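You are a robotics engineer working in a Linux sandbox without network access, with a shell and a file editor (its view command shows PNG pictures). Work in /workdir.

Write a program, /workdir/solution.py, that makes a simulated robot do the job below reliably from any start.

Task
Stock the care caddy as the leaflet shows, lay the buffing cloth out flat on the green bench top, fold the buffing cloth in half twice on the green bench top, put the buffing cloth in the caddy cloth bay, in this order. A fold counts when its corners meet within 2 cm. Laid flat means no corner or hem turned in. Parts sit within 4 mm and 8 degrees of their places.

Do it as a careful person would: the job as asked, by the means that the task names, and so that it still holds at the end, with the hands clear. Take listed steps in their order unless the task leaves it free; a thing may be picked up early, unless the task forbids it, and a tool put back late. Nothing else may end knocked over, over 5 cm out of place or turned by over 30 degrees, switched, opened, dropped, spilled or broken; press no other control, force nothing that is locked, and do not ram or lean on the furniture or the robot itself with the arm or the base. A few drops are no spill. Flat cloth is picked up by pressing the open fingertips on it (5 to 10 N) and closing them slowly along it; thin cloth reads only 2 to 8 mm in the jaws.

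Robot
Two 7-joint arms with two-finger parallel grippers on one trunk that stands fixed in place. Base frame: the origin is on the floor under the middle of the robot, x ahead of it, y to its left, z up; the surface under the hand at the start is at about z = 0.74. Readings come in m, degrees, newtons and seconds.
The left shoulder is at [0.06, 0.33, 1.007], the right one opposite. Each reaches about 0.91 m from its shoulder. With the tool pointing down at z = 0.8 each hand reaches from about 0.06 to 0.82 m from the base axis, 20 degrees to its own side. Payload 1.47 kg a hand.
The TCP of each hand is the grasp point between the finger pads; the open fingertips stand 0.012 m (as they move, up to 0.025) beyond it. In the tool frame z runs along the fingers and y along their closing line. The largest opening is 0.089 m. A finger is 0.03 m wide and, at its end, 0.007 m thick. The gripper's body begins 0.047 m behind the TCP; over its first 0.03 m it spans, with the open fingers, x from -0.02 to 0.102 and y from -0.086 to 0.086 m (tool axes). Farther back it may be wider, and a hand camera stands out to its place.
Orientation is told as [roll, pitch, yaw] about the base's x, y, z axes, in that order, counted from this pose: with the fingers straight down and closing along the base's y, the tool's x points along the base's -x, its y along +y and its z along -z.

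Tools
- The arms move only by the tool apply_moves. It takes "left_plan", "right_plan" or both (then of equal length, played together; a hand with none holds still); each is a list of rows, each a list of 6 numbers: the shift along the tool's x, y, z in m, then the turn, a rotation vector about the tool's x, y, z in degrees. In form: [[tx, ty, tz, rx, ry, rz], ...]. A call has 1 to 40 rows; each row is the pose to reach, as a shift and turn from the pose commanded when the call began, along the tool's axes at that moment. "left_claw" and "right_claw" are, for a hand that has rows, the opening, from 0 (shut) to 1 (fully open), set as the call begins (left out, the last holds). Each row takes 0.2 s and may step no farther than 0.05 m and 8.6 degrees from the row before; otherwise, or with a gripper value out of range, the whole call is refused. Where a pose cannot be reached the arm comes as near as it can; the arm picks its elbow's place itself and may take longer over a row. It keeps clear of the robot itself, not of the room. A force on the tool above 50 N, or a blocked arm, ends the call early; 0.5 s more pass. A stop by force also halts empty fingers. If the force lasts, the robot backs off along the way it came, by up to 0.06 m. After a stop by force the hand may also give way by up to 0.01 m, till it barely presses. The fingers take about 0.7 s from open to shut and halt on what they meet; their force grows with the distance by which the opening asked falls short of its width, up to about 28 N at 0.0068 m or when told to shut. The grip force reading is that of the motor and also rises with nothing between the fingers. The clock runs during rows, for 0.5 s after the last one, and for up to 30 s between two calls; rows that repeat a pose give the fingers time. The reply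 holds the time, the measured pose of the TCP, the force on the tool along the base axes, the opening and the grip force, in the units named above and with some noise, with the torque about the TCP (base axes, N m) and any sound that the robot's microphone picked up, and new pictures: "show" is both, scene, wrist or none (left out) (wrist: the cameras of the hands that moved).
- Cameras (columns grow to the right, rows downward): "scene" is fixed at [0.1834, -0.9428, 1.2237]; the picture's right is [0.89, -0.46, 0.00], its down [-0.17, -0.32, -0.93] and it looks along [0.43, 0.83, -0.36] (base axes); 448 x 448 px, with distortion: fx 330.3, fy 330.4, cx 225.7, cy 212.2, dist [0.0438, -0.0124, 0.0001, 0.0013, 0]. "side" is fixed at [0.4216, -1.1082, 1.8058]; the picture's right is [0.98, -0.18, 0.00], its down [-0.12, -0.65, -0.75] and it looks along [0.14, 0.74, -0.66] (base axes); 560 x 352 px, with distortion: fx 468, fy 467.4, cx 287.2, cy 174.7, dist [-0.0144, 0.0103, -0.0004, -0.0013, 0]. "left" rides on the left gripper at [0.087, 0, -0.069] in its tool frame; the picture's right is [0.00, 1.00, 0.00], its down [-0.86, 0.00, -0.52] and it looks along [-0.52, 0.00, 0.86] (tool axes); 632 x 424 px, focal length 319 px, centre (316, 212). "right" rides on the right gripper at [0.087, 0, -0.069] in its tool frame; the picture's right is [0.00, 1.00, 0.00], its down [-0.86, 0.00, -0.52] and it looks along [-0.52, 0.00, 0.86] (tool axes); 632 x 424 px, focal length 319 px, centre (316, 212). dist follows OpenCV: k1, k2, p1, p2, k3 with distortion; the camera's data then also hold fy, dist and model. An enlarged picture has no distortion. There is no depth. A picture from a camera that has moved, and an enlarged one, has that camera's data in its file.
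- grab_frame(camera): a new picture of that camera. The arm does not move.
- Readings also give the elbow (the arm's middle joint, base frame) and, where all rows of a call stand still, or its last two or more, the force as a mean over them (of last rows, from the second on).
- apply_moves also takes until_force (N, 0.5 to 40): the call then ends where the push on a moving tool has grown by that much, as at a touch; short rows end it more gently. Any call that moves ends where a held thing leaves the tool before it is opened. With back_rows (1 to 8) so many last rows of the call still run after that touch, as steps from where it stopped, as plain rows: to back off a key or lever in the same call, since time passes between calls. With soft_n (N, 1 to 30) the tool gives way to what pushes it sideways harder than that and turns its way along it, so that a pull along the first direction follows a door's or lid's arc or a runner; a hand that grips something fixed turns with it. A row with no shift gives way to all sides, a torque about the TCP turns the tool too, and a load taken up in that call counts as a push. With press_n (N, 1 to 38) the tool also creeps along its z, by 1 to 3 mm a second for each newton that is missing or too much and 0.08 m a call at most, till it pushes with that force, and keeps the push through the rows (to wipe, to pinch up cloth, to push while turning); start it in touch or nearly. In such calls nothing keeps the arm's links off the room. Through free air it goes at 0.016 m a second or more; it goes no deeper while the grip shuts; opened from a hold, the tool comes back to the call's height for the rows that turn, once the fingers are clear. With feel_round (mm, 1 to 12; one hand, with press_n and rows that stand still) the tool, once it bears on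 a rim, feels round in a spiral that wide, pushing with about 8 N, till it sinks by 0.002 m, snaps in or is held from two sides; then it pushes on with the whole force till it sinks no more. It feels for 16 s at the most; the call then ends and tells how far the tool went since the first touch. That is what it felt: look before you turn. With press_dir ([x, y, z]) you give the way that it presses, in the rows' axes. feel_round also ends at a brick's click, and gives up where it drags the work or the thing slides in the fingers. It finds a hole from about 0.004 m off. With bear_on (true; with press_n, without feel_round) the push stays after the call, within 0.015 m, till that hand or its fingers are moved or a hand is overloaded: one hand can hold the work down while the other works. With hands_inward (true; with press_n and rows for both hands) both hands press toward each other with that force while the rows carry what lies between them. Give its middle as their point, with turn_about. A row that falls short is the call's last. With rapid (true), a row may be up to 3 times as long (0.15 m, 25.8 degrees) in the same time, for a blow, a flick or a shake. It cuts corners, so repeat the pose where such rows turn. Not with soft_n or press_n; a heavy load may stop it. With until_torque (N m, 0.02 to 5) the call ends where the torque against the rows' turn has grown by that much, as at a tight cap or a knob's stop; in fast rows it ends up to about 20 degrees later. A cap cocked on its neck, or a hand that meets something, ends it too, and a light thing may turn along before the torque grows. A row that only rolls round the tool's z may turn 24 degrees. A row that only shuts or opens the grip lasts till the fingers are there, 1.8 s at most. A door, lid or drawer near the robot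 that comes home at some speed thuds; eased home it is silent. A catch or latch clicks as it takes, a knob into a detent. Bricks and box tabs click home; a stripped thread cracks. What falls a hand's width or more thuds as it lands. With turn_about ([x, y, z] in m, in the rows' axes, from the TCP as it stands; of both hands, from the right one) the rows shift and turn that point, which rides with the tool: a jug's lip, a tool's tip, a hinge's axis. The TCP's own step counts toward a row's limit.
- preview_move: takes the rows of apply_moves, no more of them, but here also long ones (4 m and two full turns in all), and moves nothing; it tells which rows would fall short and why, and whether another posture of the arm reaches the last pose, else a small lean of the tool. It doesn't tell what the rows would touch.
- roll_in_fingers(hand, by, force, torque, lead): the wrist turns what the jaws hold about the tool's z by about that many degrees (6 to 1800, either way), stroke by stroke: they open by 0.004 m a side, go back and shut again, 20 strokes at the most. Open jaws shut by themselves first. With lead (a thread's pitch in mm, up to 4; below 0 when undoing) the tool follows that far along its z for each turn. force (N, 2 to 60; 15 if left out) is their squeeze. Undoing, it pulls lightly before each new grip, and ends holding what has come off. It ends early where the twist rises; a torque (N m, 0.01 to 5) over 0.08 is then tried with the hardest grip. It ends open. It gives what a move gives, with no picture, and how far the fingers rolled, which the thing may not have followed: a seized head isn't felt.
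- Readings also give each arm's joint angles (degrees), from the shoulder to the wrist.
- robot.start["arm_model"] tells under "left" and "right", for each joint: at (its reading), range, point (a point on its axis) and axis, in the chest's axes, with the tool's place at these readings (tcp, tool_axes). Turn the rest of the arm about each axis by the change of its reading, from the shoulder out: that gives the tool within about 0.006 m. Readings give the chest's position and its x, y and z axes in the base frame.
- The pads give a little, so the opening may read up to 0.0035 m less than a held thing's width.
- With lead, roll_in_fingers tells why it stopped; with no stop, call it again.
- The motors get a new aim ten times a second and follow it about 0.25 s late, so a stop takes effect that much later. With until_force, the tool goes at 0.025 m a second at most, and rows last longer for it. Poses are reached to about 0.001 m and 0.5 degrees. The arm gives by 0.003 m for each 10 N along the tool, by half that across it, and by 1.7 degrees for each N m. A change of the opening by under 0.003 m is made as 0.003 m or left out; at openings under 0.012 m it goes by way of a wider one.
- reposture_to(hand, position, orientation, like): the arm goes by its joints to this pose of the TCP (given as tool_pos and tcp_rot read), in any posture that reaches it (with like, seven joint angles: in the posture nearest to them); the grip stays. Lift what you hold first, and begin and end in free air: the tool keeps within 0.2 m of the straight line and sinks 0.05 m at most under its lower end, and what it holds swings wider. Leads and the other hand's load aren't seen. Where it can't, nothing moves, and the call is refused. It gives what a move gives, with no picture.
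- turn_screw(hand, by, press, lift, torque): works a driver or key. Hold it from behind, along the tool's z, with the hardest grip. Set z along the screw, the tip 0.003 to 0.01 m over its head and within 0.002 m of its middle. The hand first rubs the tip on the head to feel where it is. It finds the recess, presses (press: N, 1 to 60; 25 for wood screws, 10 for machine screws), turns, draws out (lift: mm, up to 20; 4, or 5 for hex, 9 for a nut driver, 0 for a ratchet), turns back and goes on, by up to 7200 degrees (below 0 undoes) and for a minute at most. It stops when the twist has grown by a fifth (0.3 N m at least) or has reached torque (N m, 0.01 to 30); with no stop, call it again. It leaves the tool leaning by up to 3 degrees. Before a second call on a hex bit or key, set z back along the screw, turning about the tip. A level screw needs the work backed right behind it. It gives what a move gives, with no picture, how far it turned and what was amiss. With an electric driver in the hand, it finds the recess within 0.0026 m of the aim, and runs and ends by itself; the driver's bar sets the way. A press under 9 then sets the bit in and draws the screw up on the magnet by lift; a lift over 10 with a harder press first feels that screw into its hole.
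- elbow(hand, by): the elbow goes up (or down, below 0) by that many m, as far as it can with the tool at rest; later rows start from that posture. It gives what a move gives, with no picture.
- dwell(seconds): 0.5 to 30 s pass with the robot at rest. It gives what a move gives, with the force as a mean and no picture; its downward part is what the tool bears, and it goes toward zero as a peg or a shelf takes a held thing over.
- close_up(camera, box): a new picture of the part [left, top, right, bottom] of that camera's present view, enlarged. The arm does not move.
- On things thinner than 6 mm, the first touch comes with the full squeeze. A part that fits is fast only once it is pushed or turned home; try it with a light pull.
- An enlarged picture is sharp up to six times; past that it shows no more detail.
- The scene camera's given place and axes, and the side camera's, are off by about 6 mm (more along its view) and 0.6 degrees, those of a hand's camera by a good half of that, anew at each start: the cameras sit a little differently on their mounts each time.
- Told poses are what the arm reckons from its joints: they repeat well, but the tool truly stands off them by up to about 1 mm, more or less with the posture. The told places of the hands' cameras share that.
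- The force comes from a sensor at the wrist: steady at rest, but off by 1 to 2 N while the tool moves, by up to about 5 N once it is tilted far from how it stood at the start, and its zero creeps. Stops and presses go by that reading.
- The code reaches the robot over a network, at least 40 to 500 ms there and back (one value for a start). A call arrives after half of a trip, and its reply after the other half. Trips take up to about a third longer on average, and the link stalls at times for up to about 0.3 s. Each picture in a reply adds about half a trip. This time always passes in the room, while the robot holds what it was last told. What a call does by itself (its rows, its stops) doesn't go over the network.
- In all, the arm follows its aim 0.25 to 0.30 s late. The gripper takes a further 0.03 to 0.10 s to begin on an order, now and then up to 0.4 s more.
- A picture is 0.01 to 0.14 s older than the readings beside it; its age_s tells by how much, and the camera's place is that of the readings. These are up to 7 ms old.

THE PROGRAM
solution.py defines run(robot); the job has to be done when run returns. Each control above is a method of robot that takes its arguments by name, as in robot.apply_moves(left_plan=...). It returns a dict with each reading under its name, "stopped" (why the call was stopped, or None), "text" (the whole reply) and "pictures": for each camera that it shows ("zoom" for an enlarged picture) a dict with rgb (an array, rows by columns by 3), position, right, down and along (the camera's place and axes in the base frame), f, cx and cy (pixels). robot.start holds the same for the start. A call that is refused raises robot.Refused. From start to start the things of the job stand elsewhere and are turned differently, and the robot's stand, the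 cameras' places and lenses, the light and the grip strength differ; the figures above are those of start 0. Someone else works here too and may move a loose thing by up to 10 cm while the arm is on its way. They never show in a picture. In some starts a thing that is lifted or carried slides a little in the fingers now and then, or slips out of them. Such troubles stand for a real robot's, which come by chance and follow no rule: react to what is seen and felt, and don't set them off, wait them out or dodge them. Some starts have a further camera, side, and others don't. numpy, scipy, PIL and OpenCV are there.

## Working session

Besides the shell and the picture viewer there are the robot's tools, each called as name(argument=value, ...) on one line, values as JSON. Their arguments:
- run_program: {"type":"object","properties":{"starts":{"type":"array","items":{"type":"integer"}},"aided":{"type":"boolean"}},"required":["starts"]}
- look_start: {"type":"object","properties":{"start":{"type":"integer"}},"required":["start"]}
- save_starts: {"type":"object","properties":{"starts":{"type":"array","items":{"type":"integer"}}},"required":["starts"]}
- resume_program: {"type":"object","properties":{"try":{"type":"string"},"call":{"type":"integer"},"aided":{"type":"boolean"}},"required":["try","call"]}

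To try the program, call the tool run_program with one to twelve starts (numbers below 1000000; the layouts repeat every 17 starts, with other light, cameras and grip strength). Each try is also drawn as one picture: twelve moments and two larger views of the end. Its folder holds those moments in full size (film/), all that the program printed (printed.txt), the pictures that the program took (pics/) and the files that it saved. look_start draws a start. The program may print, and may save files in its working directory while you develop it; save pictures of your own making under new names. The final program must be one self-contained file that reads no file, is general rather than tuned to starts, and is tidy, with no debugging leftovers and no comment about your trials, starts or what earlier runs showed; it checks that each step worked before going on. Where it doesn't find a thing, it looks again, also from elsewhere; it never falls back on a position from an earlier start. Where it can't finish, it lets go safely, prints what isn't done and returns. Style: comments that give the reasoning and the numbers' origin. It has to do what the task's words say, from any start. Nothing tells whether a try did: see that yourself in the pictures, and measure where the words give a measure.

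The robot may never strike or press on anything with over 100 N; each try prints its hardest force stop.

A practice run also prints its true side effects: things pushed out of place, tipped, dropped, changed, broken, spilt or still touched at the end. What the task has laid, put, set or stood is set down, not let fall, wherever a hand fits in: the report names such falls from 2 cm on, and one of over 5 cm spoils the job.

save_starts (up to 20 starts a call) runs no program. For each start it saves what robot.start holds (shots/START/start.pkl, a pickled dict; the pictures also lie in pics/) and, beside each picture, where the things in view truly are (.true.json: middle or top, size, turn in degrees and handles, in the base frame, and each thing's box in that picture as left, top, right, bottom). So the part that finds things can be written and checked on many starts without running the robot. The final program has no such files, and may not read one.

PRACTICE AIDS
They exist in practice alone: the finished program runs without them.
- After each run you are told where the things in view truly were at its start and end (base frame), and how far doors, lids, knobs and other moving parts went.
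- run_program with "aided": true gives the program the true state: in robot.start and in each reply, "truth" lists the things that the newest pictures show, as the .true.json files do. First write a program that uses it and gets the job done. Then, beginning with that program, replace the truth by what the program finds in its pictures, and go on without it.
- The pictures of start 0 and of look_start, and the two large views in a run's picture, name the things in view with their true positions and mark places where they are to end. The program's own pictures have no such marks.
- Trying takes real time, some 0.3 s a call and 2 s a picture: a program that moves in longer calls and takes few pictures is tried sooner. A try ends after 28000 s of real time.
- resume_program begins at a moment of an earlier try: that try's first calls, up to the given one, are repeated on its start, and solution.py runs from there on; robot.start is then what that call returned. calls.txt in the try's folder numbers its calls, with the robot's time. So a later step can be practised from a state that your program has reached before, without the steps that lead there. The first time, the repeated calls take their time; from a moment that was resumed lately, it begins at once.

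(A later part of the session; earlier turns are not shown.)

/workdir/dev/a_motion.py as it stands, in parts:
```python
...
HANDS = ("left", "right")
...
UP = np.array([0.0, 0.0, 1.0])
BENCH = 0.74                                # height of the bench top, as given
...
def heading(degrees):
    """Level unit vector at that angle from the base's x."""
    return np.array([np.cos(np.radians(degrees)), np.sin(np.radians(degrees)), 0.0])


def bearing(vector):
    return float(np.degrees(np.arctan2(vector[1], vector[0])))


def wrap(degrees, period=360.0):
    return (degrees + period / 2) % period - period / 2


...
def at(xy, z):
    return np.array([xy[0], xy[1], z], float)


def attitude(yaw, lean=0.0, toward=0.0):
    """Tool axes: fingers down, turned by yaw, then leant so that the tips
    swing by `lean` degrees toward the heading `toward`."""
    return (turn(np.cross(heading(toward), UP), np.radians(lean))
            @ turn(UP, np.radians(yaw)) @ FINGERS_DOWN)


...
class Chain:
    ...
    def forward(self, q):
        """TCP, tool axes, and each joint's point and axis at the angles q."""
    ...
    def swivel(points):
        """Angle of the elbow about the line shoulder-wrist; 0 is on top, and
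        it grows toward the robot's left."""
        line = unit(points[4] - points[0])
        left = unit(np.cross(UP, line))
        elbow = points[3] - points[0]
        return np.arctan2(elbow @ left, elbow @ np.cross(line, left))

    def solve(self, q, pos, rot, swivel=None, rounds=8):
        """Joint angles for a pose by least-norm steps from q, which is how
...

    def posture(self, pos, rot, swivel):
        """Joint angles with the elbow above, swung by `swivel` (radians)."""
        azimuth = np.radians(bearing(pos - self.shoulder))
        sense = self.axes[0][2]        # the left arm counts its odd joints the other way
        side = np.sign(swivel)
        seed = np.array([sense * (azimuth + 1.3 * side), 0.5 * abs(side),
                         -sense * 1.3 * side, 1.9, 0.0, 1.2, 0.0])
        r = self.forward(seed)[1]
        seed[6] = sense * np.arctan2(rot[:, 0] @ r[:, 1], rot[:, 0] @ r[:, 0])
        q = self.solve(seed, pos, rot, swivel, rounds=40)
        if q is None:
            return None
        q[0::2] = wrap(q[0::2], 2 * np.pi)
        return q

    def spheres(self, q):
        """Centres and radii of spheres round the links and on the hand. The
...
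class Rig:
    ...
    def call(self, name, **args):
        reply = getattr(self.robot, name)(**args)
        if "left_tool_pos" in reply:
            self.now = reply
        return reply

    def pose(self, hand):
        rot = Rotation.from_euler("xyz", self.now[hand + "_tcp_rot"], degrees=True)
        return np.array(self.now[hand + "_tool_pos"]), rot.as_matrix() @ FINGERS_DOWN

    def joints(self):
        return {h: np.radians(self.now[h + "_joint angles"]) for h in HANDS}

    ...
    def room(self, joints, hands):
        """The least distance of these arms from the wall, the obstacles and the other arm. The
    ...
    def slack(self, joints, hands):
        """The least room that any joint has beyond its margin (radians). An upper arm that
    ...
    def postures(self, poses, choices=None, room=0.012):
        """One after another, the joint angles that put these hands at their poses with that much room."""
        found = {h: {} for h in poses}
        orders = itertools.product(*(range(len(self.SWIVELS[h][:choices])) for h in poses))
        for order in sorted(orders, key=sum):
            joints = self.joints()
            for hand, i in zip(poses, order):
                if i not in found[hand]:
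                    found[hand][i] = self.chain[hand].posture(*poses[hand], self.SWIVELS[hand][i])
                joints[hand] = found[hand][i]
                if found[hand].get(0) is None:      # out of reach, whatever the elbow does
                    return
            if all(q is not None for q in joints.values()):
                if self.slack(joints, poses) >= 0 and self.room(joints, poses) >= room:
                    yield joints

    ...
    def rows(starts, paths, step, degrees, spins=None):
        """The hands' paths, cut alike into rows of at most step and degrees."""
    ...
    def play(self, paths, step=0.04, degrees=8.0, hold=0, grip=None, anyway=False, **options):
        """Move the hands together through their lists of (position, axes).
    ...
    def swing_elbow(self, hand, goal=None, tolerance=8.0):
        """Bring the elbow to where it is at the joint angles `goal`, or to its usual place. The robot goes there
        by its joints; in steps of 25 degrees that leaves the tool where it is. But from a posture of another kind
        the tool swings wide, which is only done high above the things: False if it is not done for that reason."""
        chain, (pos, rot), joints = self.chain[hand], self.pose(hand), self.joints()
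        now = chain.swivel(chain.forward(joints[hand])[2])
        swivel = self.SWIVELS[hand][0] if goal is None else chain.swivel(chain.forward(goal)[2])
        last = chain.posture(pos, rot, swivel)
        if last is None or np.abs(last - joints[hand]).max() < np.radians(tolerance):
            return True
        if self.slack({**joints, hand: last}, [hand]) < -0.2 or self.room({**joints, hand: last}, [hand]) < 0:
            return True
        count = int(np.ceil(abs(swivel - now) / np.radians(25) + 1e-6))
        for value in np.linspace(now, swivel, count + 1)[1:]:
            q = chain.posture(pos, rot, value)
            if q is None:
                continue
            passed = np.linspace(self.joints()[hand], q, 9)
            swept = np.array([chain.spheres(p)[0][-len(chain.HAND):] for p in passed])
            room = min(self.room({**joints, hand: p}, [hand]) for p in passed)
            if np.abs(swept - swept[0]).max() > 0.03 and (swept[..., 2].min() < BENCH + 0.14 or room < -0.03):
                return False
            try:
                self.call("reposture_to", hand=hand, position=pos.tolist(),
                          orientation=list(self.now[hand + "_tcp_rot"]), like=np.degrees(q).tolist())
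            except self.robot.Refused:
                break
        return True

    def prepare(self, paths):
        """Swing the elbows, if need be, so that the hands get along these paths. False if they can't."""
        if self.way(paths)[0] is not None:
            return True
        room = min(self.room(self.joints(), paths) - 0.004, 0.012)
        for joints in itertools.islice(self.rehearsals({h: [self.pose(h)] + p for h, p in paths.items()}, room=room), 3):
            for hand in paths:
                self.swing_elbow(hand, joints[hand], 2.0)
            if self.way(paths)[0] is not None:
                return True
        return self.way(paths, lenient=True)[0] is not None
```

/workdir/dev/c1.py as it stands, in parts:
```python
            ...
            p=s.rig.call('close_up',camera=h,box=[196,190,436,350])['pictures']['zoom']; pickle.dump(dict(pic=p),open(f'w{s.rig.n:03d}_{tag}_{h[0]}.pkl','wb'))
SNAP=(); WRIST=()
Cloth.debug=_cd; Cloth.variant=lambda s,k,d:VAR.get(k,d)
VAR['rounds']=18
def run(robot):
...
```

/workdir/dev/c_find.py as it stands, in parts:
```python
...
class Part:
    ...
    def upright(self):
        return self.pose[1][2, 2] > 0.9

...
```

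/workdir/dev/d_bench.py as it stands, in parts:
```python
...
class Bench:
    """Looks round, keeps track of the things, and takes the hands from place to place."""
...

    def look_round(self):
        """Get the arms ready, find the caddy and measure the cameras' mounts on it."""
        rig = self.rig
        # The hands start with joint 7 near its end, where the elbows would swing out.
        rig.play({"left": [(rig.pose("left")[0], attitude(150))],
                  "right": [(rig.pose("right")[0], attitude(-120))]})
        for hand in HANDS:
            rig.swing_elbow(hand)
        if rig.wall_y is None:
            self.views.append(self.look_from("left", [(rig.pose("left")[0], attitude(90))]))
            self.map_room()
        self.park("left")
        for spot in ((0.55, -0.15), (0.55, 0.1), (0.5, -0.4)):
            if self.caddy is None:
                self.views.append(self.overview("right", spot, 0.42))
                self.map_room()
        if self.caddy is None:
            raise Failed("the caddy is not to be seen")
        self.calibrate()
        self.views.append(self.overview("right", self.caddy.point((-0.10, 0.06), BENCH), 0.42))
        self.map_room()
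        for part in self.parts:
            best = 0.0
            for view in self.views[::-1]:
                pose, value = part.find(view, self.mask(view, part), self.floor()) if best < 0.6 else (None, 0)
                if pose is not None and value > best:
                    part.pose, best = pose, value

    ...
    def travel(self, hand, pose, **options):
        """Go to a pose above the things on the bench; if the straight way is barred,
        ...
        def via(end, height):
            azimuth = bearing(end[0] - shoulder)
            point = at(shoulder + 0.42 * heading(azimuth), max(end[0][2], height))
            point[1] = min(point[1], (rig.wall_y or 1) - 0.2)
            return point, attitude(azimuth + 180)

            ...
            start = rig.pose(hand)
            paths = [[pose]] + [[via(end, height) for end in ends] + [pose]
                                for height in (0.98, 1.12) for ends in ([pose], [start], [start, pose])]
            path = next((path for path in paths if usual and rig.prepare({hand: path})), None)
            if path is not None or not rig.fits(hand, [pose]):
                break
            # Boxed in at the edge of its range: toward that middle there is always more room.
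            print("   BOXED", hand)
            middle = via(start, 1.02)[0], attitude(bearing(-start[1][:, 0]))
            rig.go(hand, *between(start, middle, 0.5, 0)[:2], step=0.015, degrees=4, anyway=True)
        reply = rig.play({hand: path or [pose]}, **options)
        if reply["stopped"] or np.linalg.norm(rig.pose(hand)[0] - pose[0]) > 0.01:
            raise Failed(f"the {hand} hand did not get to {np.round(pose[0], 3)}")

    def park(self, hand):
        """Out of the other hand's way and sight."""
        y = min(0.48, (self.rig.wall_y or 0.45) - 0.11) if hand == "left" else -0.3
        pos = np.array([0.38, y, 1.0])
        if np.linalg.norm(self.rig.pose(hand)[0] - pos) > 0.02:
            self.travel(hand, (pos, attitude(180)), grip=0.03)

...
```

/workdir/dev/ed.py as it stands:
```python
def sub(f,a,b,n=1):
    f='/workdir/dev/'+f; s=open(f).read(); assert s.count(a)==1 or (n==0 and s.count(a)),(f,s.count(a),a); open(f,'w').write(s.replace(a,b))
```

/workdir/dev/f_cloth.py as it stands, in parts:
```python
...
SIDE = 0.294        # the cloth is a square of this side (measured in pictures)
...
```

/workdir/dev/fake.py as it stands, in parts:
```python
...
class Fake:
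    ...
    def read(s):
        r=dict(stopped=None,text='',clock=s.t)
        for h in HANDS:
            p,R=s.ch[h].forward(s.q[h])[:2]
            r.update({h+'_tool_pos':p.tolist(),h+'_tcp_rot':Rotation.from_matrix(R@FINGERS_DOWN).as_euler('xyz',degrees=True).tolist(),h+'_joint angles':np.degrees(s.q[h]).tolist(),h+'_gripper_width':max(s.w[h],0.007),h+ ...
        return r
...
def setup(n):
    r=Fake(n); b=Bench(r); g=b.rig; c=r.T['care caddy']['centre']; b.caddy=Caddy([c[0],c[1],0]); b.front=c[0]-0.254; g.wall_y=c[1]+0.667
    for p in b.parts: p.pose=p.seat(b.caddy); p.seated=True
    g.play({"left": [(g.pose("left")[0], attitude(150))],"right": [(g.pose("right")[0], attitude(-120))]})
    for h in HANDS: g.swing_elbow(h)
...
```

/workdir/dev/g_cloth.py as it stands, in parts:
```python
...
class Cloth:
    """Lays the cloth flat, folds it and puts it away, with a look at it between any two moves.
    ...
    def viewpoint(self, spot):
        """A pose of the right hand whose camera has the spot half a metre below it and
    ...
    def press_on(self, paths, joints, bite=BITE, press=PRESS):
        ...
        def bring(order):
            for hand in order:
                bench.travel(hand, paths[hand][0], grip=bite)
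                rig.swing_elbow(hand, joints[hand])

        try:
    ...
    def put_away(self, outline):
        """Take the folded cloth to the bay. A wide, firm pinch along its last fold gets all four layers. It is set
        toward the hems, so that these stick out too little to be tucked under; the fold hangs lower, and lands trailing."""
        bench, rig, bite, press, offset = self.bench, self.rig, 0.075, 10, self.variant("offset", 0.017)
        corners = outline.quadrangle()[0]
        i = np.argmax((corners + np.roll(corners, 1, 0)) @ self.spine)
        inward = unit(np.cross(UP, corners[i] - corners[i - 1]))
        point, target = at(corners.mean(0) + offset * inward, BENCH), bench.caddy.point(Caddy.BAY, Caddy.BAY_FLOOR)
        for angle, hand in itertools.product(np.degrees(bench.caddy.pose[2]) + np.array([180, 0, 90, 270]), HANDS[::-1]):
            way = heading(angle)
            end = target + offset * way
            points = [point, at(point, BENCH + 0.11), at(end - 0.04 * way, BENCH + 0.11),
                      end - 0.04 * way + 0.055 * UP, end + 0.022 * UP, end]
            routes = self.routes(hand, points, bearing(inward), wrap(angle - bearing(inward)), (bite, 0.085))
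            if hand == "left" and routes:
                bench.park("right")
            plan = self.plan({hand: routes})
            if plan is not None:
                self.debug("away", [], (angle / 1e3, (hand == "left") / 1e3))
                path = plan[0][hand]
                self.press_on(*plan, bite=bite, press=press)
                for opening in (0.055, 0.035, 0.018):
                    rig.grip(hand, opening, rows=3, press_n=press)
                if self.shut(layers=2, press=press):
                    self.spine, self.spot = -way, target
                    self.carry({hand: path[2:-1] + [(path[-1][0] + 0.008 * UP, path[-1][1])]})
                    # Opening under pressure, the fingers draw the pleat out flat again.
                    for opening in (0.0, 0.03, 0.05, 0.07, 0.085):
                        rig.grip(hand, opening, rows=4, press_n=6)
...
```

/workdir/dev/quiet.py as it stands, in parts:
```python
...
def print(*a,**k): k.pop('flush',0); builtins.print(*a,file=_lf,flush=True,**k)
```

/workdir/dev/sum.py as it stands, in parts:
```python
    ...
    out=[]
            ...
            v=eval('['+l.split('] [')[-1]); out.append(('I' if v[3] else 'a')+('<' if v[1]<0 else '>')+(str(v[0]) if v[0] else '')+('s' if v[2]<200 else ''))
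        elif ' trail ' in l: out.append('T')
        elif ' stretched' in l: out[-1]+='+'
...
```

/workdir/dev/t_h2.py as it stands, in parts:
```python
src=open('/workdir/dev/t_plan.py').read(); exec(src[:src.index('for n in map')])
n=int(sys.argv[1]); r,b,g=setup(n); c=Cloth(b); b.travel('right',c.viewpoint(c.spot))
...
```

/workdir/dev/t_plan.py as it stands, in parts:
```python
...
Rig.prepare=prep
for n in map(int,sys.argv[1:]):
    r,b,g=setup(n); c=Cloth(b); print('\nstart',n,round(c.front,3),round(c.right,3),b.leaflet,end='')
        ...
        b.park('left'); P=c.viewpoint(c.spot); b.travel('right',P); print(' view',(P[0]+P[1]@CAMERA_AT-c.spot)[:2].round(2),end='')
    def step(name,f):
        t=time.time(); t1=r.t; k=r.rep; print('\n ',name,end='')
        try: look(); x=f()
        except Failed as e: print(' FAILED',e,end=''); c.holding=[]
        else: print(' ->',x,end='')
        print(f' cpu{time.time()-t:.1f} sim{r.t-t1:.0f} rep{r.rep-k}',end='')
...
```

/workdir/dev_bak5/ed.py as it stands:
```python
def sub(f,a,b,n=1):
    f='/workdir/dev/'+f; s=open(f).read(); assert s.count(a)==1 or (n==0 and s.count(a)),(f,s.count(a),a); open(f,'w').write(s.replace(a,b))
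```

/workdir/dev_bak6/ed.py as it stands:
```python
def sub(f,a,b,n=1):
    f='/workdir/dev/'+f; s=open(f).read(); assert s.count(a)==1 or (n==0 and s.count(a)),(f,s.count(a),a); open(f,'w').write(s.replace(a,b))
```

```bash
cd /workdir && cat > /tmp/d3.py <<'EOF'
s=open('/workdir/dev/t_plan.py').read(); exec(s[:s.index('for n in map')])
r,b,g=setup(int(sys.argv[1])); c=Cloth(b); m=c.middle; S=SIDE/2
b.park('right'); P=c.viewpoint(c.middle); print(P[0],P[1][:,2],np.degrees(g.joints()['right']))
_f=g.follow
def ff(J,rows,lenient=False):
    x=_f(J,rows,lenient)
    if x is None and not lenient:
        for i,ps in enumerate(zip(*rows.values())):
            J=dict(J,**{h:g.chain[h].solve(J[h],*p) for h,p in zip(rows,ps)})
            if any(q is None for q in J.values()): print('      unreach',i,len(rows['right'])); break
            if g.slack(J,rows)<0 or g.room(J,rows)<0.008: print('      ',i,len(rows['right']),[p[0] for p in ps],round(g.slack(J,rows),2),round(g.room(J,rows),4),np.degrees(J['right']).round()); break
    return x
g.follow=ff
b.travel('right',P); print(np.degrees(g.joints()['right']),np.degrees(g.chain['right'].limits).T)
EOF
python3 /tmp/d3.py 7 | cut -c1-200 | awk 'NR<25 || NR>100' | tail -40
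```

```text
[0.403 0.232 1.157] [ 0.453  0.211 -0.866] [ 14.299 -30.821  -7.444 139.666  -4.028  70.986   9.208]
[ 42.119  21.991  31.344  69.58  -33.703  71.051  49.836] [[-175. -116. -175.   -3. -175.  -95. -175.]
 [ 175.  118.  175.  181.  175.  178.  175.]]
```

```bash
cd /workdir && sed 's/^    def step(name,f):/    _f=g.follow\n    def ff(J,rows,lenient=False):\n        x=_f(J,rows,lenient)\n        if x is None and lenient:\n            print("\\n  J0",[np.degrees(q).round() for q in J.values()],list(rows))\n            for i,ps in enumerate(zip(*rows.values())):\n                J=dict(J,**{h:g.chain[h].solve(J[h],*p) for h,p in zip(rows,ps)})\n                if any(q is None for q in J.values()): print("      unreach",i); break\n                if g.slack(J,rows)<-0.1 or g.room(J,rows)<0.004: print("      ",i,[p[0] for p in ps],round(g.slack(J,rows),2),round(g.room(J,rows),4),np.degrees(J["right"]).round()); break\n        return x\n    def step(name,f):\n        g.follow=ff if name=="wipec1" else _f/' dev/t_plan.py > /tmp/d4.py; python3 /tmp/d4.py 7 | cut -c1-170 | grep -v '^$' | sed -n 7,40p
```

```text
  wipec0 view [-0.02 -0.01]  [359, 367, 135] -> True cpu0.9 sim27 rep1
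  wipec1   BOXED right
 view [ 0.06 -0.05]  [359, 155, -135] -> True cpu0.5 sim26 rep2
  wipec2 view [ 0.06 -0.05]  [571, 155, -45] -> True cpu0.4 sim18 rep0
  wipec3 view [ 0.06 -0.05]  [571, 367, 45] -> True cpu1.4 sim22 rep1
  fold1 view [ 0.06 -0.05]  [0, 2]   r:yaw270 ln0 sw0 l:yaw270 ln0 sw-28 -> None cpu0.8 sim39 rep4
  fold2 view [-0.02 -0.01]  [-90, 1]   l:yaw180 ln0 sw-38 -> None cpu0.8 sim36 rep2
  bay   BOXED right
 view [-0.03  0.  ]  [180, 0]   r:yaw180 ln0 sw-5 -> None cpu0.5 sim40 rep2
```

```bash
cd /workdir && sed 's/^for n in map/_se=Rig.swing_elbow\ndef se(g,h,goal=None,tolerance=8.):\n    J=g.joints()[h]; x=_se(g,h,goal,tolerance)\n    if not x: print("\\n SE",h,g.pose(h)[0],np.degrees(J).round(),np.degrees(g.joints()[h]).round(),np.degrees(g.chain[h].posture(*g.pose(h),g.SWIVELS[h][0])).round(),round(np.degrees(Chain.swivel(g.chain[h].forward(J)[2]))))\n    return x\nRig.swing_elbow=se\nfor n in map/' dev/t_plan.py > /tmp/d4.py; python3 /tmp/d4.py 7 12 | cut -c1-170 | grep -B1 -A1 'SE\|BOXED'
```

```text
  wipec1
 SE right [ 0.38 -0.3   1.  ] [ 49. -39. -35. 139. -22.  75.  26.] [ 49. -39. -35. 139. -22.  75.  26.] [  5. -31.   0. 140.   0.  71.   5.] -30
   BOXED right
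 view [ 0.06 -0.05]  [359, 155, -135] -> True cpu0.4 sim26 rep2
--
  bay
 SE right [ 0.38 -0.3   1.  ] [ 51. -39. -36. 139. -23.  76.  27.] [ 51. -39. -36. 139. -23.  76.  27.] [  5. -31.   0. 140.   0.  71.   5.] -31
   BOXED right
 view [-0.03  0.  ]  [180, 0]   r:yaw180 ln0 sw-5 -> None cpu0.5 sim40 rep2
--
  near view [ 0.06 -0.13]  [0, 1, 220, 0]
 SE left [0.352 0.491 0.885] [  84.   44. -117.  148.   44.   64.   26.] [ 147.   20. -176.  151.    2.   49.   59.] [  95.   34. -125.  150.   33.   56.   35.] -43
   r:yaw270 ln0 sw-0 l:yaw270 ln0 sw0
 SE left [0.352 0.491 0.767] [ 146.   -0. -175.  157.   -0.   23.   61.] [ 146.   -0. -175.  157.   -0.   23.   61.] [ 63.  30. -84. 153.  55.  38.  22.] 0

 SE left [0.352 0.491 0.767] [ 146.   -0. -175.  157.   -0.   23.   61.] [ 146.   -0. -175.  157.   -0.   23.   61.] [ 63.  30. -84. 153.  55.  38.  22.] 0

 SE left [0.352 0.491 0.767] [ 146.   -0. -175.  157.   -0.   23.   61.] [ 146.   -0. -175.  157.   -0.   23.   61.] [ 63.  30. -84. 153.  55.  38.  22.] 0
 span0.28 -> True cpu3.9 sim53 rep11
--
  wipenear view [-0.11 -0.13]  [378, 468, 180] [378, 254, 180]
 SE left [0.378 0.468 0.885] [ 107.   25. -131.  148.   23.   52.   48.] [ 156.   17. -179.  148.   -0.   49.   67.] [  95.   32. -121.  147.   33.   57.   41.] -20
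 -> True cpu1.3 sim30 rep2
--
  wipec1
 SE right [ 0.38 -0.3   1.  ] [ 57. -42. -40. 138. -26.  78.  31.] [ 57. -42. -40. 138. -26.  78.  31.] [  5. -31.  -0. 140.   0.  71.   5.] -37
   BOXED right

 SE right [ 0.429 -0.295  1.01 ] [ 62. -32. -47. 129. -24.  76.  27.] [ 62. -32. -47. 129. -24.  76.  27.] [  5. -21.  -0. 130.   0.  70.   5.] -30
   BOXED right

 SE right [ 0.454 -0.293  1.015] [ 66. -27. -51. 124. -21.  75.  24.] [ 66. -27. -51. 124. -21.  75.  24.] [  5. -16.  -0. 125.   0.  71.   5.] -27
   BOXED right
 view [ 0.06 -0.13]  [359, 255, -135] -> True cpu1.2 sim28 rep2
--
  bay
 SE right [ 0.38 -0.3   1.  ] [ 55. -41. -39. 138. -25.  77.  29.] [ 55. -41. -39. 138. -25.  77.  29.] [  5. -31.  -0. 140.   0.  71.   5.] -34
   BOXED right

 SE right [ 0.429 -0.295  1.01 ] [ 60. -31. -45. 129. -22.  75.  25.] [ 60. -31. -45. 129. -22.  75.  25.] [  5. -21.  -0. 130.   0.  70.   5.] -28
   BOXED right
 view [-0.02 -0.01]  [180, 0]   r:yaw180 ln30 sw13 -> None cpu1.1 sim41 rep2
```

```bash
cd /workdir && python3 - <<'EOF'
exec(open('/workdir/dev/ed.py').read())
s=open('/workdir/dev/a_motion.py').read()
a=s.index("        count = int(np.ceil(abs(swivel - now)"); b=s.index("    def prepare(")
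s=s[:a]+'''        steps = [joints[hand]]
        for value in np.linspace(now, swivel, int(np.ceil(abs(swivel - now) / np.radians(25))) + 1)[1:-1]:
            q = chain.solve(steps[-1], pos, rot, value, rounds=30)
            if q is not None and self.slack({hand: q}, [hand]) > -0.15:
                steps.append(q)
        steps.append(last)
        for passed in (np.linspace(a, b, 9) for a, b in zip(steps, steps[1:])):
            swept = np.array([chain.spheres(q)[0][-len(chain.HAND):] for q in passed])
            room = min(self.room({**joints, hand: q}, [hand]) for q in passed)
            if np.abs(swept - swept[0]).max() > 0.03 and (swept[..., 2].min() < BENCH + 0.14 or room < -0.03):
                return False
        try:
            for q in steps[1:]:
                self.call("reposture_to", hand=hand, position=pos.tolist(),
                          orientation=list(self.now[hand + "_tcp_rot"]), like=np.degrees(q).tolist())
        except self.robot.Refused:
            pass        # nothing has moved then, and the next move is checked from where the elbow is
        return True

'''+s[b:]
open('/workdir/dev/a_motion.py','w').write(s)
sub('g_cloth.py','''                bench.travel(hand, paths[hand][0], grip=bite)
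                rig.swing_elbow(hand, joints[hand])
''','''                for raised in (0, 0.15, 0):
                    bench.travel(hand, (paths[hand][0][0] + raised * UP, paths[hand][0][1]), grip=bite)
                    if rig.swing_elbow(hand, joints[hand]) and not raised:
                        break
''')
EOF
sed 's/^for n in map/_se=Rig.swing_elbow\ndef se(g,h,goal=None,tolerance=8.):\n    J=g.joints()[h]; x=_se(g,h,goal,tolerance)\n    if not x: print("\\n SE",h,g.pose(h)[0],np.degrees(J).round(),None if goal is None else np.degrees(goal).round(),np.degrees(g.chain[h].posture(*g.pose(h),g.SWIVELS[h][0])).round(),round(np.degrees(Chain.swivel(g.chain[h].forward(J)[2]))))\n    return x\nRig.swing_elbow=se\nfor n in map/' dev/t_plan.py > /tmp/d4.py; python3 /tmp/d4.py 7 12 | cut -c1-170
```

```text
start 7 0.278 0.114 [ 0.745 -0.06  -0.007]
  trail view [-0.02 -0.01]   l:yaw180 ln0 sw-35 -> None cpu0.6 sim29 rep2
  near view [ 0.06 -0.05]  [0, 1, 250, 0]   r:yaw270 ln0 sw0 l:yaw270 ln0 sw-30 span0.28 -> True cpu1.0 sim35 rep2
  far view [ 0.06 -0.05]  [0, -1, 250, 0]   r:yaw270 ln0 sw3 l:yaw270 ln0 sw-46 span0.27 -> True cpu1.5 sim37 rep2
  wipefar view [ 0.06 -0.05]  [532, 368, 0] [532, 154, 0] -> True cpu0.6 sim29 rep2
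  wipenear view [ 0.06 -0.05]  [378, 368, 180] [378, 154, 180] -> True cpu0.6 sim29 rep2
  wipec0 view [-0.02 -0.01]  [359, 367, 135] -> True cpu0.8 sim27 rep1
  wipec1 view [ 0.06 -0.05]  [359, 155, -135] -> True cpu0.4 sim27 rep3
  wipec2 view [ 0.06 -0.05]  [571, 155, -45] -> True cpu0.4 sim18 rep0
  wipec3 view [ 0.06 -0.05]  [571, 367, 45] -> True cpu1.2 sim22 rep1
  fold1 view [ 0.06 -0.05]  [0, 2]   r:yaw270 ln0 sw0 l:yaw270 ln0 sw-28 -> None cpu0.7 sim39 rep4
  fold2 view [-0.02 -0.01]  [-90, 1]   l:yaw180 ln0 sw-38 -> None cpu0.7 sim36 rep2
  bay
 SE right [ 0.38 -0.3   1.  ] [  5. -31.   0. 140.   0.  71.   5.] [ 154.   34. -154.  139.   15.   73.   -9.] [  5. -31.   0. 140.   0.  71.   5.] 0
 view [-0.03  0.  ]  [180, 0]   r:yaw180 ln0 sw-5 -> None cpu0.7 sim40 rep3
start 12 0.278 0.214 [0.72  0.064 0.314]
  trail view [-0.02 -0.17]   l:yaw180 ln0 sw-40 -> None cpu1.5 sim24 rep0
  near view [ 0.06 -0.13]  [0, 1, 220, 0]
 SE left [0.352 0.491 0.885] [  84.   44. -117.  148.   44.   64.   26.] [-144.   42.  118.  149.  -42.   62.   94.] [  95.   34. -125.  150.   33.   56.   35.] -43

 SE left [0.352 0.491 1.035] [  85.   48. -134.  130.   32.   87.   29.] [-144.   42.  118.  149.  -42.   62.   94.] [ 104.   37. -145.  132.   21.   80.   41.] -49

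 SE left [0.352 0.491 0.885] [  84.   44. -117.  148.   44.   64.   26.] [-144.   42.  118.  149.  -42.   62.   94.] [  95.   34. -125.  150.   33.   56.   35.] -43
   r:yaw270 ln0 sw-0 l:yaw270 ln0 sw-31 span0.28 -> True cpu3.4 sim42 rep4
  far view [ 0.06 -0.13]  [0, -1, 250, 0]   r:yaw270 ln20 sw-6 l:yaw270 ln0 sw-38 span0.27 -> True cpu2.5 sim35 rep1
  wipefar view [-0.02 -0.09]  [532, 468, 0] [532, 254, 0] -> True cpu1.0 sim27 rep1
  wipenear view [-0.11 -0.13]  [378, 468, 180] [378, 254, 180]
 SE left [0.378 0.468 0.885] [ 107.   25. -131.  148.   23.   52.   48.] [-135.   41.  115.  146.  -42.   62.  100.] [  95.   32. -121.  147.   33.   57.   41.] -20

 SE left [0.378 0.468 1.035] [ 108.   34. -142.  129.   20.   80.   47.] [-135.   41.  115.  146.  -42.   62.  100.] [ 106.   35. -141.  129.   21.   80.   46.] -29

 SE left [0.378 0.468 0.885] [ 107.   25. -131.  147.   23.   53.   48.] [-135.   41.  115.  146.  -42.   62.  100.] [  95.   32. -121.  147.   33.   57.   41.] -20
 FAILED there is no clear way for the right and left arm cpu1.7 sim19 rep1
  wipec0 view [-0.02 -0.09]  [359, 467, 135] -> True cpu1.2 sim27 rep2
  wipec1 view [ 0.06 -0.13]  [359, 255, -135] -> True cpu1.1 sim27 rep3
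  wipec2 view [ 0.06 -0.13]  [571, 255, -45] -> True cpu1.4 sim18 rep0
  wipec3 view [ 0.06 -0.13]  [571, 467, 45] -> True cpu1.6 sim23 rep1
  fold1 view [ 0.06 -0.13]  [0, 2]   r:yaw270 ln0 sw0 l:yaw270 ln0 sw-33 -> None cpu1.6 sim39 rep4
  fold2 view [-0.02 -0.09]  [-90, 1]   l:yaw180 ln0 sw-35 -> None cpu0.8 sim34 rep1
  bay view [-0.02 -0.01]  [180, 0]   r:yaw180 ln30 sw13 -> None cpu1.0 sim40 rep3
```

```bash
cd /workdir && python3 - <<'EOF'
exec(open('/workdir/dev/ed.py').read())
sub('a_motion.py','''    def posture(self, pos, rot, swivel):
        """Joint angles with the elbow above, swung by `swivel` (radians)."""
''','''    def posture(self, pos, rot, swivel, like=None):
        """Joint angles with the elbow above, swung by `swivel` (radians). The shoulder's three
        joints can put it there in two ways; the one is taken that is nearer to the angles `like`."""
''')
sub('a_motion.py','''        q[0::2] = wrap(q[0::2], 2 * np.pi)
        return q
''','''        twins = np.array([q, np.r_[q[0] + np.pi, -q[1], q[2] + np.pi, q[3:]]])
        twins[:, 0::2] = wrap(twins[:, 0::2], 2 * np.pi)
        if like is None or np.argmin(np.abs(twins - like)[:, :3].sum(1)) == 0:
            return twins[0]
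        return self.solve(twins[1], pos, rot, swivel)
''')
sub('a_motion.py','''                    found[hand][i] = self.chain[hand].posture(*poses[hand], self.SWIVELS[hand][i])
''','''                    usual = found[hand].get(0)
                    q = self.chain[hand].posture(*poses[hand], self.SWIVELS[hand][i], usual)
                    # The elbow has to get there from its usual place without the upper arm passing the upright.
                    found[hand][i] = None if i and q is not None and q[1] * usual[1] < 0 and abs(usual[1]) > 0.26 else q
''')
sub('a_motion.py','''        last = chain.posture(pos, rot, swivel)
''','''        last = chain.posture(pos, rot, swivel, goal)
''')
EOF
python3 /tmp/d4.py 7 12 | cut -c1-170
```

```text
start 7 0.278 0.114 [ 0.745 -0.06  -0.007]
  trail view [-0.02 -0.01]   l:yaw180 ln0 sw-35 -> None cpu0.6 sim29 rep2
  near view [ 0.06 -0.05]  [0, 1, 250, 0]   r:yaw270 ln0 sw0 l:yaw270 ln0 sw-30 span0.28 -> True cpu1.0 sim35 rep2
  far view [ 0.06 -0.05]  [0, -1, 250, 0]   r:yaw270 ln0 sw3 l:yaw270 ln0 sw-46 span0.27 -> True cpu1.5 sim37 rep2
  wipefar view [ 0.06 -0.05]  [532, 368, 0] [532, 154, 0] -> True cpu0.6 sim29 rep2
  wipenear view [ 0.06 -0.05]  [378, 368, 180] [378, 154, 180] -> True cpu0.6 sim29 rep2
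  wipec0 view [-0.02 -0.01]  [359, 367, 135] -> True cpu0.8 sim27 rep1
  wipec1 view [ 0.06 -0.05]  [359, 155, -135] -> True cpu0.4 sim27 rep3
  wipec2 view [ 0.06 -0.05]  [571, 155, -45] -> True cpu0.4 sim18 rep0
  wipec3 view [ 0.06 -0.05]  [571, 367, 45] -> True cpu1.3 sim22 rep1
  fold1 view [ 0.06 -0.05]  [0, 2]   r:yaw270 ln0 sw0 l:yaw270 ln0 sw-28 -> None cpu0.7 sim39 rep4
  fold2 view [-0.02 -0.01]  [-90, 1]   l:yaw180 ln0 sw-38 -> None cpu0.7 sim36 rep2
  bay view [-0.03  0.  ]  [180, 0]   r:yaw180 ln0 sw-2 -> None cpu0.5 sim40 rep3
start 12 0.278 0.214 [0.72  0.064 0.314]
  trail view [-0.02 -0.17]   l:yaw180 ln0 sw-40 -> None cpu1.4 sim24 rep0
  near view [ 0.06 -0.13]  [0, 1, 200, 0]   r:yaw270 ln0 sw-0 l:yaw270 ln0 sw-31 span0.28 -> True cpu2.9 sim35 rep2
  far view [ 0.06 -0.13]  [0, -1, 250, 0]   r:yaw270 ln20 sw-6 l:yaw270 ln0 sw-38 span0.27 -> True cpu2.4 sim35 rep1
  wipefar view [-0.02 -0.09]  [532, 468, 0] [532, 254, 0] -> True cpu0.9 sim27 rep1
  wipenear view [-0.11 -0.13]  [378, 468, 180] -> True cpu1.7 sim26 rep0
  wipec0 view [-0.11 -0.13]  [359, 467, 135] -> True cpu1.6 sim33 rep4
  wipec1 view [ 0.06 -0.13]  [359, 255, -135] -> True cpu1.0 sim25 rep2
  wipec2 view [ 0.06 -0.13]  [571, 255, -45] -> True cpu1.4 sim18 rep0
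  wipec3 view [ 0.06 -0.13]  [571, 467, 45] -> True cpu1.5 sim23 rep1
  fold1 view [ 0.06 -0.13]  [0, 2]   r:yaw270 ln0 sw0 l:yaw270 ln0 sw-33 -> None cpu1.5 sim39 rep4
  fold2 view [-0.02 -0.09]  [-90, 1]   l:yaw180 ln0 sw-35 -> None cpu0.8 sim34 rep1
  bay view [-0.02 -0.01]  [180, 0]   r:yaw180 ln30 sw13 -> None cpu1.0 sim40 rep3
```

```bash
cd /workdir && python3 - <<'EOF'
exec(open('/workdir/dev/ed.py').read())
sub('g_cloth.py','''        for angle, hand in itertools.product(np.degrees(bench.caddy.pose[2]) + np.array([180, 0, 90, 270]), HANDS[::-1]):
            way = heading(angle)
            end = target + offset * way
            points = [point, at(point, BENCH + 0.11), at(end - 0.04 * way, BENCH + 0.11),
                      end - 0.04 * way + 0.055 * UP, end + 0.022 * UP, end]
            routes = self.routes(hand, points, bearing(inward), wrap(angle - bearing(inward)), (bite, 0.085))
            if hand == "left" and routes:
                bench.park("right")
            plan = self.plan({hand: routes})
            if plan is not None:
                self.debug("away", [], (angle / 1e3, (hand == "left") / 1e3))
                path = plan[0][hand]
''','''        options = []
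        for angle, hand in itertools.product(np.degrees(bench.caddy.pose[2]) + np.array([180, 0, 90, 270]), HANDS[::-1]):
            way = heading(angle)
            end = target + offset * way
            points = [point, at(point, BENCH + 0.11), at(end - 0.04 * way, BENCH + 0.11),
                      end - 0.04 * way + 0.055 * UP, end + 0.022 * UP, end]
            routes = self.routes(hand, points, bearing(inward), wrap(angle - bearing(inward)), (bite, 0.085))
            options += [(round(path[1][1][2, 2] + path[-1][1][2, 2], 2), hand, path, way) for path in routes]
        for _, hand, path, way in sorted(options, key=lambda o: o[0]):      # the more upright the hand, the better
            if hand == "left":
                bench.park("right")
            plan = self.plan({hand: [path]})
            if plan is not None:
                self.debug("away", [], (bearing(way) / 1e3, (hand == "left") / 1e3))
''')
s=open('/workdir/dev/c1.py').read().replace("VAR['rounds']=18","VAR['rounds']=20").replace("SNAP=(); WRIST=()","SNAP=('laid','open'); WRIST=()")
open('/workdir/dev/c1.py','w').write(s)
s=open('/workdir/dev/sum.py').read().replace("        elif ' trail ' in l","        elif ' wipe ' in l: out.append('W%d'%l.count('['))\n        elif ' fold ' in l: out.append('fold')\n        elif ' away ' in l: out.append('away')\n        elif ' trail ' in l")
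open('/workdir/dev/sum.py','w').write(s)
EOF
F=1 python3 dev/t_plan.py 12 13 10 | cut -c1-170; ./mk.sh quiet.py r1.py c1.py
```

```text
start 12 0.278 0.214 [0.72  0.064 0.314]
  fold1 view [-0.02 -0.17]  [0, 2]   r:yaw270 ln0 sw0 l:yaw270 ln0 sw-33 -> None cpu1.8 sim31 rep2
  fold2 view [-0.02 -0.09]  [-90, 1]   l:yaw180 ln0 sw-35 -> None cpu0.8 sim34 rep1
  bay view [-0.02 -0.01]  [180, 1]   l:yaw180 ln0 sw-30 -> None cpu3.9 sim46 rep4
start 13 0.378 0.114 [ 0.821 -0.016  0.045]
  fold1 view [-0.02 -0.09]  [0, 2]   r:yaw270 ln0 sw0 l:yaw270 ln0 sw-24 -> None cpu1.0 sim31 rep2
  fold2 view [-0.02 -0.09]  [-90, 1]   l:yaw180 ln0 sw-34 -> None cpu0.9 sim34 rep1
  bay view [-0.02 -0.01]  [180, 1]   l:yaw180 ln0 sw-35 -> None cpu3.0 sim44 rep3   BOXED left
   BOXED left
   BOXED left
2455 ../solution.py
Traceback (most recent call last):
  File "/workdir/dev/t_plan.py", line 28, in <module>
    r,b,g=setup(n); c=Cloth(b); print('\nstart',n,round(c.front,3),round(c.right,3),b.leaflet,end='')
          ~~~~~^^^
  File "<string>", line 35, in setup
  File "<string>", line 1223, in park
  File "<string>", line 1214, in travel
  File "<string>", line 358, in play
Failed: there is no clear way for the left arm
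```

```bash
cd /workdir && cat > /tmp/d5.py <<'EOF'
exec(open('/workdir/dev/fake.py').read())
for n in range(17):
    r=Fake(n); b=Bench(r); g=b.rig; c=r.T['care caddy']['centre']; g.wall_y=c[1]+0.667
    g.play({"left": [(g.pose("left")[0], attitude(150))],"right": [(g.pose("right")[0], attitude(-120))]})
    J=g.joints(); h='left'; ch=g.chain[h]; last=ch.posture(*g.pose(h),g.SWIVELS[h][0]); ps=np.linspace(J[h],last,9)
    sw=np.array([ch.spheres(q)[0][-len(ch.HAND):] for q in ps])
    print(n,g.pose(h)[0],np.degrees(J[h]).round(),round(np.degrees(ch.swivel(ch.forward(J[h])[2]))),np.degrees(last).round(),'direct',np.abs(sw-sw[0]).max().round(2),round(min(g.room({**J,h:q},[h]) for q in ps),3),[g.swing_elbow(h) for h in HANDS])
EOF
python3 /tmp/d5.py
```

```text
0 [0.424 0.188 1.052] [ 19. -17.   2. 121.   1.  77.  -9.] -1 [ 140.   29. -131.  120.   22.   81.  -29.] direct 0.18 0.005 [True, True]
1 [0.494 0.241 1.006] [ 23.  -7. -11. 117.  -1.  69. -17.] 1 [ 109.   26. -109.  116.   26.   75.  -39.] direct 0.11 0.016 [False, True]
2 [0.413 0.209 1.071] [  3. -21.  13. 120.   5.  80. -16.] -7 [ 143.   31. -137.  119.   21.   85.  -31.] direct 0.2 0.005 [True, True]
3 [0.378 0.1   1.082] [ 24. -17.  10. 115.   3.  82.   3.] -4 [ 154.   28. -132.  114.   21.   86.  -13.] direct 0.18 0.018 [True, True]
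4 [0.376 0.107 1.064] [ 24. -18.   9. 119.   3.  79.   2.] -4 [ 155.   29. -133.  118.   21.   83.  -15.] direct 0.19 0.014 [True, True]
5 [0.465 0.264 0.989] [ 36. -14. -24. 126.  -6.  66. -16.] 7 [ 119.   28. -119.  125.   26.   72.  -43.] direct 0.13 0.038 [False, True]
6 [0.444 0.132 1.044] [ 42.  -9. -13. 114.  -2.  75.  -1.] 3 [ 131.   26. -116.  113.   24.   80.  -23.] direct 0.13 0.018 [True, True]
7 [0.386 0.255 1.095] [ 13. -28.   0. 122.  -0.  85. -17.] 0 [ 146.   35. -147.  121.   18.   89.  -36.] direct 0.23 0.079 [True, True]
8 [0.433 0.162 1.042] [ 24. -13.  -0. 119.  -0.  75.  -6.] 0 [ 136.   28. -124.  118.   23.   80.  -26.] direct 0.16 0.066 [True, True]
9 [0.419 0.196 1.022] [  5. -19.  14. 126.   5.  72. -14.] -6 [ 140.   31. -131.  125.   23.   77.  -30.] direct 0.19 0.011 [False, True]
10 [0.47  0.253 1.016] [ 25. -12. -13. 121.  -3.  70. -17.] 3 [ 119.   28. -119.  120.   25.   76.  -40.] direct 0.14 0.003 [False, True]
11 [0.47  0.357 1.049] [ 37. -17. -35. 117. -10.  77. -25.] 13 [ 108.   27. -124.  116.   23.   81.  -54.] direct 0.13 0.068 [True, True]
12 [0.487 0.416 1.058] [-54. -11.  38. 111.   7.  78. -47.] -9 [  91.   25. -116.  110.   23.   82.  -61.] direct 0.14 0.125 [True, True]
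13 [0.451 0.302 1.053] [ 39. -20. -30. 120. -10.  78. -17.] 13 [ 122.   29. -131.  119.   22.   81.  -46.] direct 0.16 0.064 [True, True]
14 [0.447 0.122 1.   ] [ 42.  -7. -13. 119.  -2.  68.  -0.] 2 [ 127.   26. -110.  118.   26.   73.  -23.] direct 0.12 0.026 [False, True]
15 [0.431 0.169 1.071] [ 23. -14.   0. 115.   0.  80.  -7.] 0 [ 137.   27. -127.  114.   22.   84.  -26.] direct 0.16 0.063 [True, True]
16 [0.443 0.135 1.041] [ 38. -10. -10. 115.  -2.  74.  -2.] 2 [ 131.   26. -117.  114.   24.   79.  -23.] direct 0.13 0.018 [True, True]
```

```bash
cd /workdir && python3 - <<'EOF'
exec(open('/workdir/dev/ed.py').read())
sub('d_bench.py','''        # The hands start with joint 7 near its end, where the elbows would swing out.
        rig.play({"left": [(rig.pose("left")[0], attitude(150))],
                  "right": [(rig.pose("right")[0], attitude(-120))]})
        for hand in HANDS:
            rig.swing_elbow(hand)
''','''        self.get_ready()
''')
sub('d_bench.py','''    def look_round(self):
        """Get the arms ready, find''','''    def get_ready(self):
        """The hands start with joint 7 near its end, where the elbows would swing out. The left elbow has
        to pass the upright to get to its place; with the hand high and well out, that swings it least."""
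        rig = self.rig
        rig.play({"left": [(at((0.48, rig.pose("left")[0][1]), 1.07), attitude(150))],
                  "right": [(rig.pose("right")[0], attitude(-120))]})
        for hand in HANDS:
            rig.swing_elbow(hand)

    def look_round(self):
        """Get the arms ready, find''')
sub('d_bench.py','middle = via(start, 1.02)[0]','middle = via(start, 1.1)[0]')
sub('fake.py','''    g.play({"left": [(g.pose("left")[0], attitude(150))],"right": [(g.pose("right")[0], attitude(-120))]})
    for h in HANDS: g.swing_elbow(h)
''','''    b.get_ready()
''')
EOF
sed -i 's/g.play({"left": \[(g.pose("left")\[0\], attitude(150))\]/g.play({"left": [(at((0.48,g.pose("left")[0][1]),1.07), attitude(150))]/' /tmp/d5.py; python3 /tmp/d5.py;  F=1 python3 dev/t_plan.py 10 | cut -c1-170; ./mk.sh quiet.py r1.py c1.py
```

```text
0 [0.481 0.188 1.07 ] [ 24.  -7.  -5. 108.  -1.  79. -11.] 1 [ 117.   25. -113.  107.   23.   84.  -30.] direct 0.12 0.023 [True, True]
1 [0.48  0.241 1.07 ] [ 21. -10.  -8. 111.  -1.  79. -17.] 2 [ 116.   26. -119.  110.   22.   84.  -37.] direct 0.13 0.012 [True, True]
2 [0.48  0.209 1.07 ] [  9.  -8.   7. 109.   1.  79. -15.] -1 [ 117.   25. -116.  108.   23.   84.  -33.] direct 0.13 0.024 [True, True]
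3 [0.48  0.101 1.07 ] [ 30.  -0.  -2. 100.  -0.  80.  -1.] 0 [111.  24. -98.  99.  24.  85. -20.] direct 0.09 0.05 [True, True]
4 [0.48  0.107 1.071] [ 31.  -1.  -3. 101.  -0.  80.  -2.] 0 [112.  24. -99. 100.  23.  85. -20.] direct 0.09 0.048 [True, True]
5 [0.48  0.264 1.07 ] [ 37. -12. -25. 111.  -5.  79. -17.] 7 [ 115.   26. -120.  110.   22.   84.  -40.] direct 0.12 0.043 [True, True]
6 [0.48  0.132 1.07 ] [ 45.  -3. -19. 103.  -1.  80.  -4.] 1 [ 114.   24. -104.  102.   23.   84.  -23.] direct 0.09 0.036 [True, True]
7 [0.48  0.255 1.07 ] [ 21. -10. -10. 111.  -2.  79. -18.] 2 [ 116.   26. -120.  110.   22.   84.  -39.] direct 0.13 0.109 [True, True]
8 [0.48  0.162 1.07 ] [ 28.  -5.  -6. 106.  -1.  79.  -8.] 1 [ 116.   24. -109.  105.   23.   84.  -27.] direct 0.11 0.079 [True, True]
9 [0.48  0.196 1.07 ] [  9.  -8.   8. 108.   1.  79. -13.] -1 [ 117.   25. -114.  107.   23.   84.  -31.] direct 0.13 0.026 [True, True]
10 [0.48  0.253 1.07 ] [ 26. -10. -14. 111.  -3.  79. -17.] 3 [ 116.   26. -119.  110.   22.   84.  -39.] direct 0.13 0.006 [True, True]
11 [0.48  0.357 1.07 ] [ 38. -15. -37. 112.  -9.  80. -26.] 12 [ 104.   26. -122.  111.   22.   84.  -53.] direct 0.12 0.073 [True, True]
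12 [0.48  0.416 1.07 ] [-53. -13.  36. 110.   8.  80. -48.] -10 [  93.   26. -119.  110.   22.   84.  -61.] direct 0.14 0.121 [True, True]
13 [0.48  0.302 1.069] [ 43. -14. -35. 112.  -8.  80. -19.] 11 [ 111.   26. -122.  111.   22.   84.  -45.] direct 0.12 0.077 [True, True]
14 [0.48  0.122 1.07 ] [ 44.  -2. -17. 102.  -1.  80.  -3.] 1 [ 114.   24. -102.  101.   23.   84.  -22.] direct 0.08 0.04 [True, True]
15 [0.48  0.169 1.07 ] [ 27.  -6.  -5. 106.  -0.  79.  -9.] 1 [ 116.   24. -110.  105.   23.   84.  -28.] direct 0.11 0.078 [True, True]
16 [0.48  0.135 1.07 ] [ 41.  -3. -15. 104.  -1.  80.  -4.] 1 [ 115.   24. -105.  103.   23.   84.  -24.] direct 0.09 0.035 [True, True]

start 10 0.428 0.014 [ 0.885 -0.14   0.232]
  fold1 view [-0.02 -0.01]  [0, 2]   r:yaw270 ln0 sw0 l:yaw270 ln0 sw-32 -> None cpu1.1 sim33 rep3
  fold2 view [-0.02 -0.01]  [-90, 1]   l:yaw180 ln0 sw-37 -> None cpu0.9 sim35 rep1
  bay view [-0.03  0.  ]  [180, 0]   r:yaw180 ln10 sw3 -> None cpu3.3 sim40 rep3
2460 ../solution.py
```

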